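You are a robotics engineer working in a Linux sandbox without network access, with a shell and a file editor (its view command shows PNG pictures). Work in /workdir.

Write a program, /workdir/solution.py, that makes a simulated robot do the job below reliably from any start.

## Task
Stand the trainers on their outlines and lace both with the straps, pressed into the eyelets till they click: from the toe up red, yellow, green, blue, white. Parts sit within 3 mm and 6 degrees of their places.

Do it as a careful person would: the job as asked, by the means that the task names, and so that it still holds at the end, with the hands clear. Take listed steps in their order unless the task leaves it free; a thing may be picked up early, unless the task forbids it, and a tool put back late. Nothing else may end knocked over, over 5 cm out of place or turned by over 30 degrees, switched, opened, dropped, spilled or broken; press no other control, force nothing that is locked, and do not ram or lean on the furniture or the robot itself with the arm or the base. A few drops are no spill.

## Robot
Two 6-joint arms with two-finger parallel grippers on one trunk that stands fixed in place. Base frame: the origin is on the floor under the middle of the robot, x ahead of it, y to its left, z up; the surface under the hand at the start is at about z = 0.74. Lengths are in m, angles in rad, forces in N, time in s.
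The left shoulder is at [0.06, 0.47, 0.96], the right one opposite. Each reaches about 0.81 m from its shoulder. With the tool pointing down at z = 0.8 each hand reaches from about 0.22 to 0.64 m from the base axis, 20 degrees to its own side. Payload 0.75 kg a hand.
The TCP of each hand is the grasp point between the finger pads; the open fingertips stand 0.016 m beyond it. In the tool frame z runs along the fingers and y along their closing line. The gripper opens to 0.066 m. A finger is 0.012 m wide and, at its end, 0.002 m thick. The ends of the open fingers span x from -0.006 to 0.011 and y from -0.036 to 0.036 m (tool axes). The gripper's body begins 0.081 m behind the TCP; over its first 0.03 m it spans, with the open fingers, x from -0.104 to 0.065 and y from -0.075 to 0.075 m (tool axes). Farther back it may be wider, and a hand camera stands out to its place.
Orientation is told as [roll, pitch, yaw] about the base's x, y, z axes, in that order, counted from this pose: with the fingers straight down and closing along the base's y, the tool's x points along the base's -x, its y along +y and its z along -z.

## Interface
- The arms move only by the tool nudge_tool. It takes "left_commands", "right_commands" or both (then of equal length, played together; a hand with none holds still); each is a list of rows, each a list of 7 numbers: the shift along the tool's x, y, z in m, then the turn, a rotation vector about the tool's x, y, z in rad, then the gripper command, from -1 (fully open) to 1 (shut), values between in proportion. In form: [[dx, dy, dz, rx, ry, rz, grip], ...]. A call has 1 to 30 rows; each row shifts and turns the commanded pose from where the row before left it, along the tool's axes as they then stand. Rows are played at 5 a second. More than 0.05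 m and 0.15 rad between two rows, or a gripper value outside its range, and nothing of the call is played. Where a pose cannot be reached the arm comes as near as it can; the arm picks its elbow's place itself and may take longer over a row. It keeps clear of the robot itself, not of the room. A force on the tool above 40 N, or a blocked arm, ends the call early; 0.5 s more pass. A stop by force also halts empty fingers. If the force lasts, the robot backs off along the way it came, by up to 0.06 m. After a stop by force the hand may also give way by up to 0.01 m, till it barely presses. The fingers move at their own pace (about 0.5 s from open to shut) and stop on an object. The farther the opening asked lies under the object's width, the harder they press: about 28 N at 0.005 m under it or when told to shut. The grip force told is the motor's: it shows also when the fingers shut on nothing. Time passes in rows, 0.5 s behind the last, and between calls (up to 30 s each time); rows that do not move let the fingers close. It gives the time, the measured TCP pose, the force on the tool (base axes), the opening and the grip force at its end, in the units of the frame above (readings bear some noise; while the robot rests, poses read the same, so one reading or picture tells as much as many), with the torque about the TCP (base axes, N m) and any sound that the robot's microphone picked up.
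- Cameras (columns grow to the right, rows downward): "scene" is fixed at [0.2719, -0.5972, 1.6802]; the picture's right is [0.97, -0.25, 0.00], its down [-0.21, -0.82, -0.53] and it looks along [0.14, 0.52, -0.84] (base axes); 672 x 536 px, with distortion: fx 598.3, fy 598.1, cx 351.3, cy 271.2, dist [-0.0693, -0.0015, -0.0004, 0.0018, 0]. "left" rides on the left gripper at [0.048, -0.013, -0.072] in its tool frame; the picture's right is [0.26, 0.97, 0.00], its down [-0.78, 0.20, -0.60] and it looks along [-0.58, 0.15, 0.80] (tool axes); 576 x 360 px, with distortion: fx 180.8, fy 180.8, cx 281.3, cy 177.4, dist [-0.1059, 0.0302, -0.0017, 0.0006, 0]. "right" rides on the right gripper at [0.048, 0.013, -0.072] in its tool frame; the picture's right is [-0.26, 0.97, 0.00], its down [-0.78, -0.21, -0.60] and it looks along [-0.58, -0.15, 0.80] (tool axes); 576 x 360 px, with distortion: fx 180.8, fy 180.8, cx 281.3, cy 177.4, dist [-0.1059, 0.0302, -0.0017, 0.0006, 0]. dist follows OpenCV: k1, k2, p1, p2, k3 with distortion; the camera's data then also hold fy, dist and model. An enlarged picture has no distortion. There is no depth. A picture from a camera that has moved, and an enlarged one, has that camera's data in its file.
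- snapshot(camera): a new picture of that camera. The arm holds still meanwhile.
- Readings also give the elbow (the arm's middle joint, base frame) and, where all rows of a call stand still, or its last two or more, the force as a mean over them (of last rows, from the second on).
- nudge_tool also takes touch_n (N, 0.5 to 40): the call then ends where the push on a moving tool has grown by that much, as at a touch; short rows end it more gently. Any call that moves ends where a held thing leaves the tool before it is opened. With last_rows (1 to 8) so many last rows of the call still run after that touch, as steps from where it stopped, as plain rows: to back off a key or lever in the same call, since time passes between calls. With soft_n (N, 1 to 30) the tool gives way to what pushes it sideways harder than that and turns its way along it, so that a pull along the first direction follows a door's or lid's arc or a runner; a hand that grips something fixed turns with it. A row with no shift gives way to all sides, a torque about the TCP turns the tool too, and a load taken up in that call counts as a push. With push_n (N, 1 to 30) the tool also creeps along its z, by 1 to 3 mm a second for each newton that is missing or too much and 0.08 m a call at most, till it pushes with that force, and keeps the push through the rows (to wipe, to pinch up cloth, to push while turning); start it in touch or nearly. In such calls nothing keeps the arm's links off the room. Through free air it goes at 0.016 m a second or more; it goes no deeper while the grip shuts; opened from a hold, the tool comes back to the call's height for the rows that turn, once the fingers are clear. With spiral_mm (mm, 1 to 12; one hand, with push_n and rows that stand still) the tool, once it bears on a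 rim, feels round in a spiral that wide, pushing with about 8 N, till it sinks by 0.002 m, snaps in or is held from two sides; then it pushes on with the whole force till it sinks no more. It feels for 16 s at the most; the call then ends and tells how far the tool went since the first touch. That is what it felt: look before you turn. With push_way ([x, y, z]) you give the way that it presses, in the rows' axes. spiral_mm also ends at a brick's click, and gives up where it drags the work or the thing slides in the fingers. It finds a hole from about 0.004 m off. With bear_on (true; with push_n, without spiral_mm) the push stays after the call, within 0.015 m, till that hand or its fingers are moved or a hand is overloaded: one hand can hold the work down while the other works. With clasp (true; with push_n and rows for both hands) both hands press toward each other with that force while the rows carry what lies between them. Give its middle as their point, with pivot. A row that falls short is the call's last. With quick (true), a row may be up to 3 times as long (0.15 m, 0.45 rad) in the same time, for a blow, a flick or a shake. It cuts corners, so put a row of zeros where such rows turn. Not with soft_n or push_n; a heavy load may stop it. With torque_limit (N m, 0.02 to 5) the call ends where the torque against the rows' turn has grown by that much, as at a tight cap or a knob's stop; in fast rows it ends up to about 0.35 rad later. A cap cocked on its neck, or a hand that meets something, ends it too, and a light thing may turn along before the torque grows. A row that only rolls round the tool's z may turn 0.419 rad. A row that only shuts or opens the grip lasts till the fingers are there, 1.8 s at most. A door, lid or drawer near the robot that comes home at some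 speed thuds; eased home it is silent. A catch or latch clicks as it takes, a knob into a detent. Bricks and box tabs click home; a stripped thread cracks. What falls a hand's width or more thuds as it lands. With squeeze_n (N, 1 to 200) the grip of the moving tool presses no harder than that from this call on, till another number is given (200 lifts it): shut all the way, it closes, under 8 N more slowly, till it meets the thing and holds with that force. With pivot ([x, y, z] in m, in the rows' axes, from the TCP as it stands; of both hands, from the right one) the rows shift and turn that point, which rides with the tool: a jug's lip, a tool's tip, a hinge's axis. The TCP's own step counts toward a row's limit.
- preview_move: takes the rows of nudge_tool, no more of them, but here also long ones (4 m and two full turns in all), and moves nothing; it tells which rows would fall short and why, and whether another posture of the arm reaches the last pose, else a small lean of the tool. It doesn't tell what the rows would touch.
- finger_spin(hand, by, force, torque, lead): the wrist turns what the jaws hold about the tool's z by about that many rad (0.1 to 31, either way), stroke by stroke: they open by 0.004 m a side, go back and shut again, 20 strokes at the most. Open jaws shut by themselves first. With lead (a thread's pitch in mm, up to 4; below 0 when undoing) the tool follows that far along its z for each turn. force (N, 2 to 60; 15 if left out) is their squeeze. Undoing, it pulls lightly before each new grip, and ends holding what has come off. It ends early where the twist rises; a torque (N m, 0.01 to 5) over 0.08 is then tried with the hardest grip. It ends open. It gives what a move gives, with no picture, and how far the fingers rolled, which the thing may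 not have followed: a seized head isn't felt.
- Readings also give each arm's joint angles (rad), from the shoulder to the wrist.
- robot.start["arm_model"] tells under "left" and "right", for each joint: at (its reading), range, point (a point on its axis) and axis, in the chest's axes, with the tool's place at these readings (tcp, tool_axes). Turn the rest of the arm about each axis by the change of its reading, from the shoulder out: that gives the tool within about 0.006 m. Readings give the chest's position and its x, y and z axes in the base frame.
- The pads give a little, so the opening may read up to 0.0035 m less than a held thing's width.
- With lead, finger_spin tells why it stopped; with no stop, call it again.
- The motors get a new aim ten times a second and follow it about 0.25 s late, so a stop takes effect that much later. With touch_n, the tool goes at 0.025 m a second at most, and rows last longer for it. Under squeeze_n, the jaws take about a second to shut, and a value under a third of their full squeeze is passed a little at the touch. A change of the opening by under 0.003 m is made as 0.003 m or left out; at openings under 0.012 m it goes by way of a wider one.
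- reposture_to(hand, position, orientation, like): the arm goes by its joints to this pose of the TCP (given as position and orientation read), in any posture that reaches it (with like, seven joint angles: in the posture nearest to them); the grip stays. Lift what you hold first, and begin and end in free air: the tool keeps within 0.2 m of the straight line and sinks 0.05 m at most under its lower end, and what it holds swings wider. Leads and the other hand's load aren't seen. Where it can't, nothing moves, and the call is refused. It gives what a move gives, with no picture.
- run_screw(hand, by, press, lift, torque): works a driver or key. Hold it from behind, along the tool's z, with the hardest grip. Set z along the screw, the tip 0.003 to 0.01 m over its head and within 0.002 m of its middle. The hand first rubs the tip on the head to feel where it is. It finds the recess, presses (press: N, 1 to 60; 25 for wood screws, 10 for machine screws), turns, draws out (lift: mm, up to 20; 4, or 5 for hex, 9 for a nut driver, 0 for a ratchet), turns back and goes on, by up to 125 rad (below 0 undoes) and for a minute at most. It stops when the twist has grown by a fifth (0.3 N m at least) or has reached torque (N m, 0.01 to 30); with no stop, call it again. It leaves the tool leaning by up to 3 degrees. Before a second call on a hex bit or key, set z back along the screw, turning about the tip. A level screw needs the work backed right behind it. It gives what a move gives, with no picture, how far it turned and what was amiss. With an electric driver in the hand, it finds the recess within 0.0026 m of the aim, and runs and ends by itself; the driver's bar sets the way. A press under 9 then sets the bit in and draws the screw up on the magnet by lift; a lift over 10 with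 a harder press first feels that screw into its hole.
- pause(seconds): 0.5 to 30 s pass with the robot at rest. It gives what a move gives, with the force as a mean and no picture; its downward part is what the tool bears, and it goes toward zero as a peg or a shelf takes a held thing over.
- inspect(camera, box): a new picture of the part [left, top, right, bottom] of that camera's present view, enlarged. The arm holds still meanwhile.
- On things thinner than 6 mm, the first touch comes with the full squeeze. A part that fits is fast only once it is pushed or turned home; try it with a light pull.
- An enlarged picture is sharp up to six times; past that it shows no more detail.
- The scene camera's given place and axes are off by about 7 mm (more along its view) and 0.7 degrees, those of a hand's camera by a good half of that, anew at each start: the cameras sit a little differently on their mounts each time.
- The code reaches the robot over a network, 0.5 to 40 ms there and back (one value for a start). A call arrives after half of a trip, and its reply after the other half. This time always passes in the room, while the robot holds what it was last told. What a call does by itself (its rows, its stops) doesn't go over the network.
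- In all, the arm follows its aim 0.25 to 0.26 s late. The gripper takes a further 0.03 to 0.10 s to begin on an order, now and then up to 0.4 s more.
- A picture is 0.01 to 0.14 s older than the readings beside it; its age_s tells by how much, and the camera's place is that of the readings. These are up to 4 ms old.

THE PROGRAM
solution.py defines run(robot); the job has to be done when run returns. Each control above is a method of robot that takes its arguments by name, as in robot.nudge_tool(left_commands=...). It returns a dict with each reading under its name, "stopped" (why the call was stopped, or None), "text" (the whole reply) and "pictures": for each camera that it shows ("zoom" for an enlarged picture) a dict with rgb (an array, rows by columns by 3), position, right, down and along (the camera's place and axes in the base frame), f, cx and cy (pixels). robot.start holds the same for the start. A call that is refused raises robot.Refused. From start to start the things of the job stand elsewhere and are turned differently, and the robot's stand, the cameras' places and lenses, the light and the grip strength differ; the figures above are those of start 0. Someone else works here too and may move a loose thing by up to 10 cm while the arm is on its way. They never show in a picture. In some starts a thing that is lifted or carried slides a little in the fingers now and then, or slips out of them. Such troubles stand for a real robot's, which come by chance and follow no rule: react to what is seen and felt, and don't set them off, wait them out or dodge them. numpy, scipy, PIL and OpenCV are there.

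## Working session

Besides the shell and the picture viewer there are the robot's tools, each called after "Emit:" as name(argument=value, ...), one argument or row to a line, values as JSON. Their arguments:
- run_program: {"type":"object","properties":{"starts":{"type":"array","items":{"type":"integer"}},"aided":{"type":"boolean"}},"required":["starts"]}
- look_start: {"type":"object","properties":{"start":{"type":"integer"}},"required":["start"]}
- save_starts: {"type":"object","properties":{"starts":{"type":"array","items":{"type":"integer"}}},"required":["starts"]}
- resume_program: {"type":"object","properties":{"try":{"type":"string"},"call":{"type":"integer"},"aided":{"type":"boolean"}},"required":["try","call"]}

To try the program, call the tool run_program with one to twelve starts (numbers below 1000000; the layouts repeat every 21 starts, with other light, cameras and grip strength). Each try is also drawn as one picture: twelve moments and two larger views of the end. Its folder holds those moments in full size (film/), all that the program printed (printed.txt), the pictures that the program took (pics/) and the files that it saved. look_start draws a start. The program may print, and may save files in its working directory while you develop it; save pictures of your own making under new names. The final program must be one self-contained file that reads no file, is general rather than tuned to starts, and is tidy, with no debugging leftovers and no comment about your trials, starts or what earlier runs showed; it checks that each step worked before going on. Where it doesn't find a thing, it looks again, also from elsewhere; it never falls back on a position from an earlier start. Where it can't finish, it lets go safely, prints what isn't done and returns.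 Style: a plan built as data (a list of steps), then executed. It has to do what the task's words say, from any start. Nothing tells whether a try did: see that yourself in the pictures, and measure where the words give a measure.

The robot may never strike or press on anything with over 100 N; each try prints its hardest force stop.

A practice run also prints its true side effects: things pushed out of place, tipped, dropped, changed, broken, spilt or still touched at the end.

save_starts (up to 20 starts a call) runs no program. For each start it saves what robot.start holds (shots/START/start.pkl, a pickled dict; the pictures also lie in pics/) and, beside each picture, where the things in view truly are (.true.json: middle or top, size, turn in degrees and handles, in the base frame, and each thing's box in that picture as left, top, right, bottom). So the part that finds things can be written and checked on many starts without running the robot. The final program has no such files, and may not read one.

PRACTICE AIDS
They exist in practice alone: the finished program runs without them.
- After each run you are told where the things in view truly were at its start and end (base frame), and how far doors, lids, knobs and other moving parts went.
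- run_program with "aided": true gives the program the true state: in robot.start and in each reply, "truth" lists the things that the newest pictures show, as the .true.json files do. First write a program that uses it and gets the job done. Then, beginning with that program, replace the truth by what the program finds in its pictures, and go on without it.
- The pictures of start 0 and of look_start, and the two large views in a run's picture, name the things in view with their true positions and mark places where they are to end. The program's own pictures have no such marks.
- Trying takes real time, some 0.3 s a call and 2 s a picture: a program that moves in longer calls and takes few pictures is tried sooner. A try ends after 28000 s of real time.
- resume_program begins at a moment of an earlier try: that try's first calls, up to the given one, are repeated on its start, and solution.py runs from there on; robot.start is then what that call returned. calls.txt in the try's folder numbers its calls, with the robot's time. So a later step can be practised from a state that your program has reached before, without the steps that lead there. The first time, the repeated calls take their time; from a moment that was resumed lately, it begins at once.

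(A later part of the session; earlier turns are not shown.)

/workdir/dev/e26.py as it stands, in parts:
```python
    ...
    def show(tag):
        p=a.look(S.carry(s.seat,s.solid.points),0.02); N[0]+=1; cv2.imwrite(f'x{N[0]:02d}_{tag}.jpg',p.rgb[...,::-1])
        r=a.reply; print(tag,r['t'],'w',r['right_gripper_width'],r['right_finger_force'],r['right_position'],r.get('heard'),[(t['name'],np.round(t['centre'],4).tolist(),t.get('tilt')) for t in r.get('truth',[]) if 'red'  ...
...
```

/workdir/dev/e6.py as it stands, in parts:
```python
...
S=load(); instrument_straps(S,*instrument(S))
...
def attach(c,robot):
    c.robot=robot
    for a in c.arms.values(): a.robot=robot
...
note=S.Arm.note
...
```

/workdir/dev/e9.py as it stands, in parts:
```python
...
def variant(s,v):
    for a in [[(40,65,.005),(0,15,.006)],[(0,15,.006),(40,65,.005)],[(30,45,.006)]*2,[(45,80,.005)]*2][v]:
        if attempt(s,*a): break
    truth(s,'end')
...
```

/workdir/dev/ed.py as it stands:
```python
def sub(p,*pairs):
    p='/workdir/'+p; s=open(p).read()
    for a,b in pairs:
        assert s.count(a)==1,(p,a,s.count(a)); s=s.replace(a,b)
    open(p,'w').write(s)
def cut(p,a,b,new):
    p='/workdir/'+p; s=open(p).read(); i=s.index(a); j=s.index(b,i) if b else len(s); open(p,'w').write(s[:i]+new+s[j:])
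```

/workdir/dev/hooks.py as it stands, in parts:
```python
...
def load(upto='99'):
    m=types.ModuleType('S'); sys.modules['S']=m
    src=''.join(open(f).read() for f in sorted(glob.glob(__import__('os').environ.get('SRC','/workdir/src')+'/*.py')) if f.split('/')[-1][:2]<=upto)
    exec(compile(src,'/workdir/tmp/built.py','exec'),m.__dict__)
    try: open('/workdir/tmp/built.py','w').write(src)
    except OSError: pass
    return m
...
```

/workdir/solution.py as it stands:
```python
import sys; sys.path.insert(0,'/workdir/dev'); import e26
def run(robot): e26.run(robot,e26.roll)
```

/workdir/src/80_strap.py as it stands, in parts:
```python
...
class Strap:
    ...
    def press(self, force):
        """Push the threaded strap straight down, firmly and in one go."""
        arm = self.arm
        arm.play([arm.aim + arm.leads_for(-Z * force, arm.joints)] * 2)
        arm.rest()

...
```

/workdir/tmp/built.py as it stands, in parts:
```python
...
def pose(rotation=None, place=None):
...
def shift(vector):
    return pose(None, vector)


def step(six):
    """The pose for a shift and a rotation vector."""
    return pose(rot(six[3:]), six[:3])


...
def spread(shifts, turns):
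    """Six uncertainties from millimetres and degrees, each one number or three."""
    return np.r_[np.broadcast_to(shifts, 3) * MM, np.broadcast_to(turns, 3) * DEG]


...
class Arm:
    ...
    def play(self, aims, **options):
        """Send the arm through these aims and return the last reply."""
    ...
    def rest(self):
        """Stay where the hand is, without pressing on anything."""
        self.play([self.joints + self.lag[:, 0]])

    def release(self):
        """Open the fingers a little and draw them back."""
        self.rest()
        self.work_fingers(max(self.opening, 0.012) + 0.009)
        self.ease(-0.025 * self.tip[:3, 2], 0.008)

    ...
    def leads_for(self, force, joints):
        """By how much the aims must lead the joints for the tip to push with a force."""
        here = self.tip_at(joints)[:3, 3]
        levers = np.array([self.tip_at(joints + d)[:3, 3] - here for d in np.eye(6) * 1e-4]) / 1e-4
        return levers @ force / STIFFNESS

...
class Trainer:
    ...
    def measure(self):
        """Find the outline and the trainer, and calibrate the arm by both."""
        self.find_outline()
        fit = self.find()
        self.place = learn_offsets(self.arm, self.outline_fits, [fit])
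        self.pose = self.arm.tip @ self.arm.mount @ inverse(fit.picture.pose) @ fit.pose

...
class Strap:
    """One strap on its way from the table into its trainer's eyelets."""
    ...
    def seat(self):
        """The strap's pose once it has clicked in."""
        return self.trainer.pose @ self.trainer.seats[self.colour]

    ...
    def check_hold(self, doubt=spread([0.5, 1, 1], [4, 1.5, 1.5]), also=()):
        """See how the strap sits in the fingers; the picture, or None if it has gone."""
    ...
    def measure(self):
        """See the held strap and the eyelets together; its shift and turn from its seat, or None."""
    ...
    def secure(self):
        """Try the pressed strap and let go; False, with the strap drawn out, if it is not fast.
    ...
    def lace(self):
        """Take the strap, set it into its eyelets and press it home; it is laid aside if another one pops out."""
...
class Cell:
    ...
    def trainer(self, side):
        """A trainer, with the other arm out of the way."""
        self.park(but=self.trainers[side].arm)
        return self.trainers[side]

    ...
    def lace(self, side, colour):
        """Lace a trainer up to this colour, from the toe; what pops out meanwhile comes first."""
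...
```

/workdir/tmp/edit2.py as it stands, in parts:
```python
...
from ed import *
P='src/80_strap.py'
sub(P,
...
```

```bash
cd /workdir; cat > dev/e27.py <<'E'
"""press variants from just before the click"""
from e6 import *
MM,DEG,X,Y,Z=S.MM,S.DEG,S.X,S.Y,S.Z
@guarded
def run(robot,variant,src='085_start24',shoe=(1.5,2.5,-2)):
    c,k=pickle.load(open(glob.glob(f'/workdir/runs/{src}/ck07*')[0],'rb')); attach(c,robot)
    s=c.straps['left','red']; a=s.arm; a.grip=1.0
    a.note(robot.start); L=[m for m in pickle.load(open(f'/workdir/runs/{src}/moves.pkl','rb')) if m[0]=='right']
    m=min(L,key=lambda m:np.linalg.norm(m[3]-a.joints)); print('match',np.linalg.norm(m[3]-a.joints)); a.aim=m[2]; a.lag=m[4]
    s.held=S.GRASPS['red'][0].held; s.clicks_before=a.clicks
    s.trainer.pose=S.shift(np.array(shoe)*MM)@s.trainer.place
    s.check_hold(S.spread([1,2,2],[8,3,3])); s.measure()
    variant(s,a)
    s.measure(); print('SECURE',s.secure(),'pops',a.pops,'clicks',a.clicks)
def push(s,a,f):
    a.play([a.aim+a.leads_for(s.seat[:3,:3]@np.array(f,float),a.joints)]*2); a.rest()
def V(*f): return lambda s,a: push(s,a,f)
E
cat > tmp/v.sh <<'E'
#!/bin/bash
# v.sh 'expr': print last run's log, set next variant
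cd /workdir; r=$(ls -d runs/[0-9]* | tail -1); echo $r; grep -av '^$' $r/printed.txt | sed 's/  */ /g; s/hold True w[0-9.]* sup [0-9./]*/h/' | grep -av "ease\|withst\|check_hold" | cut -c1-135
[ -n "$1" ] && printf "import sys; sys.path.insert(0,'/workdir/dev'); import e27\ndef run(robot): e27.run(robot,$1)\n" > solution.py; true
E
chmod +x tmp/v.sh; tmp/v.sh 'e27.V(0,0,-20)' >/dev/null; cat solution.py
```

```text
import sys; sys.path.insert(0,'/workdir/dev'); import e27
def run(robot): e27.run(robot,e27.V(0,0,-20))
```

Emit:
resume_program(
  try="085_start24",
  call=246,
)

```text
start 24: the program ran to its end; ended at 216 s after 4 calls; force stops 0; side effects: none; picture: runs/091_start24/film.png
truly, at the start (base frame, m): washed left trainer middle [0.524, -0.239, 0.801], turned 90.0 degrees; washed right trainer middle [0.557, 0.175, 0.801], turned 89.0 degrees; red lace strap middle [0.525, -0.363, 0.757], turned -90.0 degrees; yellow lace strap middle [0.605, -0.363, 0.757], turned -90.0 degrees; green lace strap middle [0.445, -0.363, 0.757], turned -90.0 degrees; blue lace strap middle [0.755, -0.291, 0.744], turned -87.0 degrees; white lace strap middle [0.355, -0.347, 0.744], turned 105.0 degrees; red lace strap middle [0.669, 0.289, 0.744], turned 88.0 degrees; yellow lace strap middle [0.394, 0.285, 0.744], turned 110.0 degrees; green lace strap middle [0.605, 0.303, 0.757], turned -90.0 degrees; blue lace strap middle [0.323, 0.226, 0.744], turned -124.0 degrees; white lace strap middle [0.632, 0.399, 0.744], turned 156.0 degrees; tongue of the washed left trainer middle [0.526, -0.241, 0.828], turned to -0.0 degrees (shut 0.0, open 50.0); tongue of the washed right trainer middle [0.559, 0.176, 0.828], turned to -0.0 degrees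 (shut 0.0, open 50.0); blue foam bottle middle [0.53, 0.415, 0.793], turned -90.0 degrees; pleated air filter middle [0.435, -0.53, 0.75], turned -90.0 degrees
truly, at the end (base frame, m): washed left trainer middle [0.56, -0.097, 0.813], turned 90.0 degrees; washed right trainer middle [0.559, 0.037, 0.813], turned 90.0 degrees; red lace strap middle [0.378, -0.178, 0.744], turned 162.0 degrees; yellow lace strap middle [0.605, -0.363, 0.757], turned -90.0 degrees; green lace strap middle [0.445, -0.363, 0.757], turned -90.0 degrees; blue lace strap middle [0.755, -0.291, 0.744], turned -87.0 degrees; white lace strap middle [0.355, -0.347, 0.744], turned 105.0 degrees; red lace strap middle [0.669, 0.289, 0.744], turned 88.0 degrees; yellow lace strap middle [0.394, 0.285, 0.744], turned 110.0 degrees; green lace strap middle [0.605, 0.303, 0.757], turned -90.0 degrees; blue lace strap middle [0.323, 0.226, 0.744], turned -124.0 degrees; white lace strap middle [0.632, 0.399, 0.744], turned 156.0 degrees; tongue of the washed left trainer middle [0.562, -0.099, 0.84], turned to -0.0 degrees (shut 0.0, open 50.0); tongue of the washed right trainer middle [0.561, 0.038, 0.84], turned to -0.0 degrees (shut 0.0, open 50.0); leaflet middle [0.82, 0.017, 0.882], turned -89.0 degrees; cartridge cap middle [0.6, -0.457, 0.753], turned -90.0 degrees
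truly, parts that move: tongue of the washed left trainer turns from 0 (shut) to 50 (open) degrees: -0 at the start, -0 to -0 on the way, -0 at the end; tongue of the washed right trainer turns from 0 (shut) to 50 (open) degrees: -0 at the start, -0 to -0 on the way, -0 at the end
```

```bash
cd /workdir; tmp/v.sh 'e27.V(0,-6,-20)'
```

```text
runs/091_start24
match 0.011533504524424469
212s measure None
214s measure None
215s measure None
SECURE False pops 0 clicks 0
```

Emit:
resume_program(
  try="085_start24",
  call=246,
)

```text
start 24: the program ran to its end; ended at 216 s after 4 calls; force stops 0; side effects: none; picture: runs/092_start24/film.png
truly, at the start (base frame, m): washed left trainer middle [0.524, -0.239, 0.801], turned 90.0 degrees; washed right trainer middle [0.557, 0.175, 0.801], turned 89.0 degrees; red lace strap middle [0.525, -0.363, 0.757], turned -90.0 degrees; yellow lace strap middle [0.605, -0.363, 0.757], turned -90.0 degrees; green lace strap middle [0.445, -0.363, 0.757], turned -90.0 degrees; blue lace strap middle [0.755, -0.291, 0.744], turned -87.0 degrees; white lace strap middle [0.355, -0.347, 0.744], turned 105.0 degrees; red lace strap middle [0.669, 0.289, 0.744], turned 88.0 degrees; yellow lace strap middle [0.394, 0.285, 0.744], turned 110.0 degrees; green lace strap middle [0.605, 0.303, 0.757], turned -90.0 degrees; blue lace strap middle [0.323, 0.226, 0.744], turned -124.0 degrees; white lace strap middle [0.632, 0.399, 0.744], turned 156.0 degrees; tongue of the washed left trainer middle [0.526, -0.241, 0.828], turned to -0.0 degrees (shut 0.0, open 50.0); tongue of the washed right trainer middle [0.559, 0.176, 0.828], turned to -0.0 degrees (shut 0.0, open 50.0); blue foam bottle middle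 [0.53, 0.415, 0.793], turned -90.0 degrees; pleated air filter middle [0.435, -0.53, 0.75], turned -90.0 degrees
truly, at the end (base frame, m): washed left trainer middle [0.56, -0.097, 0.813], turned 90.0 degrees; washed right trainer middle [0.559, 0.037, 0.813], turned 90.0 degrees; red lace strap middle [0.378, -0.178, 0.744], turned 162.0 degrees; yellow lace strap middle [0.605, -0.363, 0.757], turned -90.0 degrees; green lace strap middle [0.445, -0.363, 0.757], turned -90.0 degrees; blue lace strap middle [0.755, -0.291, 0.744], turned -87.0 degrees; white lace strap middle [0.355, -0.347, 0.744], turned 105.0 degrees; red lace strap middle [0.669, 0.289, 0.744], turned 88.0 degrees; yellow lace strap middle [0.394, 0.285, 0.744], turned 110.0 degrees; green lace strap middle [0.605, 0.303, 0.757], turned -90.0 degrees; blue lace strap middle [0.323, 0.226, 0.744], turned -124.0 degrees; white lace strap middle [0.632, 0.399, 0.744], turned 156.0 degrees; tongue of the washed left trainer middle [0.562, -0.099, 0.84], turned to -0.0 degrees (shut 0.0, open 50.0); tongue of the washed right trainer middle [0.561, 0.038, 0.84], turned to -0.0 degrees (shut 0.0, open 50.0); leaflet middle [0.82, 0.017, 0.882], turned -89.0 degrees; cartridge cap middle [0.6, -0.457, 0.753], turned -90.0 degrees
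truly, parts that move: tongue of the washed left trainer turns from 0 (shut) to 50 (open) degrees: -0 at the start, -0 to -0 on the way, -0 at the end; tongue of the washed right trainer turns from 0 (shut) to 50 (open) degrees: -0 at the start, -0 to -0 on the way, -0 at the end
```

```bash
cd /workdir; tmp/v.sh 'e27.V(0,0,-12)'
```

```text
runs/092_start24
match 0.013519736337309641
212s measure None
214s measure None
215s measure None
SECURE False pops 0 clicks 0
```

```bash
cd /workdir; cat > dev/e28.py <<'E'
"""closed-loop press variants after the reproducible pop"""
from e6 import *
MM,DEG,X,Y,Z=S.MM,S.DEG,S.X,S.Y,S.Z
cur={}
def lead_to(s,before,above,go=None,**o):
    v=cur['v']; d=S.step(np.r_[np.array(v.get('d',(0,0,0)))*MM*(above<0),np.array(v.get('r',(0,0,0)))*DEG])
    (go or s.arm.move)(s.seat@S.shift(MM*np.array([0,before,above]))@d@s.held,**o)
    return s.measure()
def press(s,force):
    a=s.arm; v=cur['v']
    if force and 'f' in v:
        for f in v['f']: a.play([a.aim+a.leads_for(s.seat[:3,:3]@np.array(f,float),a.joints)]*2)
    else: a.play([a.aim+a.leads_for(-Z*force,a.joints)]*2)
    a.rest()
S.Strap.lead_to=lead_to; S.Strap.press=press
@guarded
def run(robot,variants,src='085_start24'):
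    c,k=pickle.load(open(glob.glob(f'/workdir/runs/{src}/ck07*')[0],'rb')); attach(c,robot)
    s=c.straps['left','red']; a=s.arm; a.grip=1.0
    a.note(robot.start); a.aim=a.joints+a.lag[:,0]; s.trainer.pose=S.shift(np.array([.3,1.1,-2.1])*MM)@s.trainer.place
    a.release(); print('first pops',a.pops); s.disturbed=True
    for v in variants:
        cur['v']=v; a.clicks=0; s.trainer.laced=[]; s.pose=s.seat; s.tried=[]; p=a.pops; LIMIT[0]=a.reply['t']+200
        print('VARIANT',v); s.lace(); print('RESULT',v,'POP' if a.pops>p else 'fast')
        if a.pops==p: break
E
cat > tmp/v.sh <<'E'
#!/bin/bash
# v.sh 'variants': print last run's log, set next variants
cd /workdir; r=$(ls -d runs/[0-9]* | tail -1); echo $r; grep -av '^$' $r/printed.txt | sed 's/  */ /g; s/hold True w[0-9.]* sup [0-9./]*/h/; s/shoe.*h \[/h [/' | grep -a "measure\|snap\|RESULT\|Error\|first\|line " | awk '/snap/{print prev, "SNAP", $6,$7,$8,$9; next} /RESULT/{print prev} /RESULT|Error|first|line /{print} {prev=$0}' | cut -c1-135
[ -n "$1" ] && printf "import sys; sys.path.insert(0,'/workdir/dev'); import e28\ndef run(robot): e28.run(robot,$1)\n" > solution.py; true
E
tmp/v.sh '[{},{},dict(f=[(0,5,-20)]),dict(r=(-4,0,0)),dict(r=(4,0,0)),dict(f=[(0,-6,-20)])]' > /dev/null; cat solution.py
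```

```text
import sys; sys.path.insert(0,'/workdir/dev'); import e28
def run(robot): e28.run(robot,[{},{},dict(f=[(0,5,-20)]),dict(r=(-4,0,0)),dict(r=(4,0,0)),dict(f=[(0,-6,-20)])])
```

Emit:
resume_program(
  try="085_start24",
  call=253,
)

```text
start 24: the program ran to its end; ended at 261 s after 42 calls; force stops 0; side effects: none; picture: runs/093_start24/film.png
truly, at the start (base frame, m): washed left trainer middle [0.524, -0.239, 0.801], turned 90.0 degrees; washed right trainer middle [0.557, 0.175, 0.801], turned 89.0 degrees; red lace strap middle [0.525, -0.363, 0.757], turned -90.0 degrees; yellow lace strap middle [0.605, -0.363, 0.757], turned -90.0 degrees; green lace strap middle [0.445, -0.363, 0.757], turned -90.0 degrees; blue lace strap middle [0.755, -0.291, 0.744], turned -87.0 degrees; white lace strap middle [0.355, -0.347, 0.744], turned 105.0 degrees; red lace strap middle [0.669, 0.289, 0.744], turned 88.0 degrees; yellow lace strap middle [0.394, 0.285, 0.744], turned 110.0 degrees; green lace strap middle [0.605, 0.303, 0.757], turned -90.0 degrees; blue lace strap middle [0.323, 0.226, 0.744], turned -124.0 degrees; white lace strap middle [0.632, 0.399, 0.744], turned 156.0 degrees; tongue of the washed left trainer middle [0.526, -0.241, 0.828], turned to -0.0 degrees (shut 0.0, open 50.0); tongue of the washed right trainer middle [0.559, 0.176, 0.828], turned to -0.0 degrees (shut 0.0, open 50.0); blue foam bottle middle [0.53, 0.415, 0.793], turned -90.0 degrees; pleated air filter middle [0.435, -0.53, 0.75], turned -90.0 degrees
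truly, at the end (base frame, m): washed left trainer middle [0.56, -0.097, 0.813], turned 89.0 degrees; washed right trainer middle [0.559, 0.037, 0.813], turned 90.0 degrees; red lace strap middle [0.526, -0.098, 0.836], turned 87.0 degrees; yellow lace strap middle [0.605, -0.363, 0.757], turned -90.0 degrees; green lace strap middle [0.445, -0.363, 0.757], turned -90.0 degrees; blue lace strap middle [0.755, -0.291, 0.744], turned -87.0 degrees; white lace strap middle [0.355, -0.347, 0.744], turned 105.0 degrees; red lace strap middle [0.669, 0.289, 0.744], turned 88.0 degrees; yellow lace strap middle [0.394, 0.285, 0.744], turned 110.0 degrees; green lace strap middle [0.605, 0.303, 0.757], turned -90.0 degrees; blue lace strap middle [0.323, 0.226, 0.744], turned -124.0 degrees; white lace strap middle [0.632, 0.399, 0.744], turned 156.0 degrees; tongue of the washed left trainer middle [0.562, -0.099, 0.84], turned to -0.0 degrees (shut 0.0, open 50.0); tongue of the washed right trainer middle [0.561, 0.038, 0.84], turned to -0.0 degrees (shut 0.0, open 50.0); leaflet middle [0.82, 0.017, 0.882], turned -89.0 degrees; cartridge cap middle [0.6, -0.457, 0.753], turned -90.0 degrees
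truly, parts that move: tongue of the washed left trainer turns from 0 (shut) to 50 (open) degrees: -0 at the start, -0 to -0 on the way, -0 at the end; tongue of the washed right trainer turns from 0 (shut) to 50 (open) degrees: -0 at the start, -0 to -0 on the way, -0 at the end
```

```bash
cd /workdir; tmp/v.sh
```

```text
runs/093_start24
first pops 1
253s measure [ 0.2 -0.9 1. ] [-1.9 0.1 -0.3] h [-0.2 -0.9 -0.4] [-2.9 -0.6 1.7] SNAP [ 6.5 7.4 27.9]
257s measure [-0.1 -0.9 -0.1] [-1.7 -0.1 -0.8] h [-0. -1.7 1.3] [-3.6 -0.7 1.5]
RESULT {} fast
```

```bash
cd /workdir; cat >> dev/e26.py <<'E'
def heel(s,a,show):
    for f in ((0,-8,-26),(0,8,-26)):
        a.play([a.aim+a.leads_for(s.seat[:3,:3]@np.array(f,float),a.joints)]*8); s.measure(); show('heel'); a.rest()
def light(s,a,show):
    for n in (8,4,2,1):
        a.play([a.aim]*5,squeeze_n=n); show(f'sq{n}')
    a.note(a.robot.pause(seconds=3)); show('paused')
E
printf "import sys; sys.path.insert(0,'/workdir/dev'); import e26\ndef run(robot): e26.run(robot,e26.light)\n" > solution.py
```

```text
(no output)
```

Emit:
resume_program(
  try="085_start24",
  call=253,
  aided=true,
)

```text
start 24: the program ran to its end; ended at 231 s after 18 calls; force stops 0; side effects: none; picture: runs/094_start24/film.png
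truly, at the start (base frame, m): washed left trainer middle [0.524, -0.239, 0.801], turned 90.0 degrees; washed right trainer middle [0.557, 0.175, 0.801], turned 89.0 degrees; red lace strap middle [0.525, -0.363, 0.757], turned -90.0 degrees; yellow lace strap middle [0.605, -0.363, 0.757], turned -90.0 degrees; green lace strap middle [0.445, -0.363, 0.757], turned -90.0 degrees; blue lace strap middle [0.755, -0.291, 0.744], turned -87.0 degrees; white lace strap middle [0.355, -0.347, 0.744], turned 105.0 degrees; red lace strap middle [0.669, 0.289, 0.744], turned 88.0 degrees; yellow lace strap middle [0.394, 0.285, 0.744], turned 110.0 degrees; green lace strap middle [0.605, 0.303, 0.757], turned -90.0 degrees; blue lace strap middle [0.323, 0.226, 0.744], turned -124.0 degrees; white lace strap middle [0.632, 0.399, 0.744], turned 156.0 degrees; tongue of the washed left trainer middle [0.526, -0.241, 0.828], turned to -0.0 degrees (shut 0.0, open 50.0); tongue of the washed right trainer middle [0.559, 0.176, 0.828], turned to -0.0 degrees (shut 0.0, open 50.0); blue foam bottle middle [0.53, 0.415, 0.793], turned -90.0 degrees; pleated air filter middle [0.435, -0.53, 0.75], turned -90.0 degrees
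truly, at the end (base frame, m): washed left trainer middle [0.562, -0.097, 0.813], turned 89.0 degrees; washed right trainer middle [0.559, 0.037, 0.813], turned 90.0 degrees; red lace strap middle [0.516, -0.097, 0.829], turned -91.0 degrees; yellow lace strap middle [0.605, -0.363, 0.757], turned -90.0 degrees; green lace strap middle [0.445, -0.363, 0.757], turned -90.0 degrees; blue lace strap middle [0.755, -0.291, 0.744], turned -87.0 degrees; white lace strap middle [0.355, -0.347, 0.744], turned 105.0 degrees; red lace strap middle [0.669, 0.289, 0.744], turned 88.0 degrees; yellow lace strap middle [0.394, 0.285, 0.744], turned 110.0 degrees; green lace strap middle [0.605, 0.303, 0.757], turned -90.0 degrees; blue lace strap middle [0.323, 0.226, 0.744], turned -124.0 degrees; white lace strap middle [0.632, 0.399, 0.744], turned 156.0 degrees; tongue of the washed left trainer middle [0.563, -0.099, 0.84], turned to -0.0 degrees (shut 0.0, open 50.0); tongue of the washed right trainer middle [0.561, 0.038, 0.84], turned to -0.0 degrees (shut 0.0, open 50.0); leaflet middle [0.82, 0.017, 0.882], turned -89.0 degrees; cartridge cap middle [0.6, -0.457, 0.753], turned -90.0 degrees
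truly, parts that move: tongue of the washed left trainer turns from 0 (shut) to 50 (open) degrees: -0 at the start, -0 to -0 on the way, -0 at the end; tongue of the washed right trainer turns from 0 (shut) to 50 (open) degrees: -0 at the start, -0 to -0 on the way, -0 at the end
```

```bash
cd /workdir; grep -av '^$' runs/094_start24/printed.txt | cut -c1-130; sed -i 's/e26.light/e26.heel/' solution.py
```

```text
217s measure [-0.1 -1.9 -0.3] [-2.5 -0.2 -0.7] shoe [ 1.1  1.2 -1.8] [ 0.2 -0.3 -1.1] hold True w14.8 sup 0.73/146 [ 0.2 -3.7  3.3
start 216.9 w 0.0148 29.4 [0.5138, -0.0964, 0.8541] None [('red lace strap', [0.527, -0.097, 0.836], 0), ('red lace strap', [0.669
sq8 219.2 w 0.0154 9.3 [0.5136, -0.0971, 0.8543] None [('red lace strap', [0.528, -0.098, 0.837], 0), ('red lace strap', [0.669, 0
sq4 220.7 w 0.0158 3.4 [0.5134, -0.097, 0.8542] None [('red lace strap', [0.527, -0.098, 0.836], 0), ('red lace strap', [0.669, 0.
sq2 222.3 w 0.0158 4.2 [0.5135, -0.0968, 0.8544] None [('red lace strap', [0.527, -0.098, 0.836], 0), ('red lace strap', [0.669, 0
sq1 223.8 w 0.0158 3.9 [0.5137, -0.0967, 0.8546] None [('red lace strap', [0.527, -0.098, 0.837], 0), ('red lace strap', [0.669, 0
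paused 227.4 w 0.0158 2.5 [0.5141, -0.0964, 0.8553] None [('red lace strap', [0.528, -0.097, 0.836], 0), ('red lace strap', [0.669
228s note right pop  F [ 1.7  3.2 -2.7]
open24 228.3 w 0.0238 0.1 [0.5142, -0.096, 0.8555] pop [('red lace strap', [0.516, -0.097, 0.829], 96), ('red lace strap', [0.669,
wait 229.9 w 0.0238 0.2 [0.5143, -0.0959, 0.8557] None [('red lace strap', [0.516, -0.097, 0.829], 96), ('red lace strap', [0.669,
back 231.4 w 0.0238 0.1 [0.4957, -0.0957, 0.8714] None [('red lace strap', [0.516, -0.097, 0.829], 96), ('red lace strap', [0.669,
```

Emit:
resume_program(
  try="085_start24",
  call=253,
  aided=true,
)

```text
start 24: the program ran to its end; ended at 227 s after 15 calls; force stops 0; side effects: none; picture: runs/095_start24/film.png
truly, at the start (base frame, m): washed left trainer middle [0.524, -0.239, 0.801], turned 90.0 degrees; washed right trainer middle [0.557, 0.175, 0.801], turned 89.0 degrees; red lace strap middle [0.525, -0.363, 0.757], turned -90.0 degrees; yellow lace strap middle [0.605, -0.363, 0.757], turned -90.0 degrees; green lace strap middle [0.445, -0.363, 0.757], turned -90.0 degrees; blue lace strap middle [0.755, -0.291, 0.744], turned -87.0 degrees; white lace strap middle [0.355, -0.347, 0.744], turned 105.0 degrees; red lace strap middle [0.669, 0.289, 0.744], turned 88.0 degrees; yellow lace strap middle [0.394, 0.285, 0.744], turned 110.0 degrees; green lace strap middle [0.605, 0.303, 0.757], turned -90.0 degrees; blue lace strap middle [0.323, 0.226, 0.744], turned -124.0 degrees; white lace strap middle [0.632, 0.399, 0.744], turned 156.0 degrees; tongue of the washed left trainer middle [0.526, -0.241, 0.828], turned to -0.0 degrees (shut 0.0, open 50.0); tongue of the washed right trainer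 middle [0.559, 0.176, 0.828], turned to -0.0 degrees (shut 0.0, open 50.0); blue foam bottle middle [0.53, 0.415, 0.793], turned -90.0 degrees; pleated air filter middle [0.435, -0.53, 0.75], turned -90.0 degrees
truly, at the end (base frame, m): washed left trainer middle [0.56, -0.099, 0.813], turned 90.0 degrees; washed right trainer middle [0.559, 0.037, 0.813], turned 90.0 degrees; red lace strap middle [0.515, -0.101, 0.829], turned -90.0 degrees; yellow lace strap middle [0.605, -0.363, 0.757], turned -90.0 degrees; green lace strap middle [0.445, -0.363, 0.757], turned -90.0 degrees; blue lace strap middle [0.755, -0.291, 0.744], turned -87.0 degrees; white lace strap middle [0.355, -0.347, 0.744], turned 105.0 degrees; red lace strap middle [0.669, 0.289, 0.744], turned 88.0 degrees; yellow lace strap middle [0.394, 0.285, 0.744], turned 110.0 degrees; green lace strap middle [0.605, 0.303, 0.757], turned -90.0 degrees; blue lace strap middle [0.323, 0.226, 0.744], turned -124.0 degrees; white lace strap middle [0.632, 0.399, 0.744], turned 156.0 degrees; tongue of the washed left trainer middle [0.561, -0.101, 0.84], turned to -0.0 degrees (shut 0.0, open 50.0); tongue of the washed right trainer middle [0.561, 0.038, 0.84], turned to -0.0 degrees (shut 0.0, open 50.0); leaflet middle [0.82, 0.017, 0.882], turned -89.0 degrees; cartridge cap middle [0.6, -0.457, 0.753], turned -90.0 degrees
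truly, parts that move: tongue of the washed left trainer turns from 0 (shut) to 50 (open) degrees: -0 at the start, -0 to -0 on the way, -0 at the end; tongue of the washed right trainer turns from 0 (shut) to 50 (open) degrees: -0 at the start, -0 to -0 on the way, -0 at the end
```

```bash
cd /workdir; grep -av '^$' runs/095_start24/printed.txt | cut -c1-130
```

```text
217s measure [-0.1 -1.9 -0.3] [-2.5 -0.2 -0.7] shoe [ 1.1  1.2 -1.8] [ 0.2 -0.3 -1.1] hold True w14.8 sup 0.73/146 [ 0.2 -3.7  3.3
start 216.9 w 0.0148 29.4 [0.5138, -0.0964, 0.8541] None [('red lace strap', [0.527, -0.097, 0.836], 0), ('red lace strap', [0.669
220s measure [-0.1 -1.2 -0.1] [-1.9 -0.2 -0.7] shoe [ 2.6  1.2 -2.5] [ 0.6 -0.7 -1.2] hold True w14.8 sup 0.73/154 [ 0.2 -3.9  4. 
heel 219.5 w 0.0148 30.1 [0.5139, -0.0972, 0.8529] None [('red lace strap', [0.527, -0.098, 0.836], 0), ('red lace strap', [0.669,
222s note right pop stopped in row 5 (right hand): the held thing left the tool; the commanded pose is now the F [0.  0.5 1.3]
222s measure None
heel 222.2 w 0.0 23.3 [0.5016, -0.0925, 0.8409] pop [('red lace strap', [0.522, -0.101, 0.833], 34), ('red lace strap', [0.669, 0.
open24 224.3 w 0.0239 0.0 [0.5018, -0.0923, 0.8413] None [('red lace strap', [0.522, -0.102, 0.833], 32), ('red lace strap', [0.66
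wait 225.8 w 0.0239 0.0 [0.5022, -0.0924, 0.8415] None [('red lace strap', [0.522, -0.102, 0.833], 30), ('red lace strap', [0.669,
back 227.4 w 0.0239 0.1 [0.4846, -0.0926, 0.8571] None [('red lace strap', [0.515, -0.101, 0.829], 97), ('red lace strap', [0.669,
```

```bash
cd /workdir; python3 - <<'E'
import sys; sys.path.insert(0,'dev')
from ed import *
sub('src/80_strap.py',('''        """Push the threaded strap straight down, firmly and in one go."""
        arm = self.arm
        arm.play([arm.aim + arm.leads_for(-Z * force, arm.joints)] * 2)
''','''        """Push the threaded strap down, firmly and in one go, and a little toward the heel as the eyelets slope."""
        arm = self.arm
        arm.play([arm.aim + arm.leads_for(force * (0.2 * self.trainer.pose[:3, 0] - Z), arm.joints)] * 2)
'''))
E
grep -n "heel as" -A3 src/80_strap.py
printf "import sys; sys.path.insert(0,'/workdir/dev'); import e24\ndef run(robot): e24.run(robot)\n" > solution.py
```

```text
446:        """Push the threaded strap down, firmly and in one go, and a little toward the heel as the eyelets slope."""
447-        arm = self.arm
448-        arm.play([arm.aim + arm.leads_for(force * (0.2 * self.trainer.pose[:3, 0] - Z), arm.joints)] * 2)
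449-        arm.rest()
```

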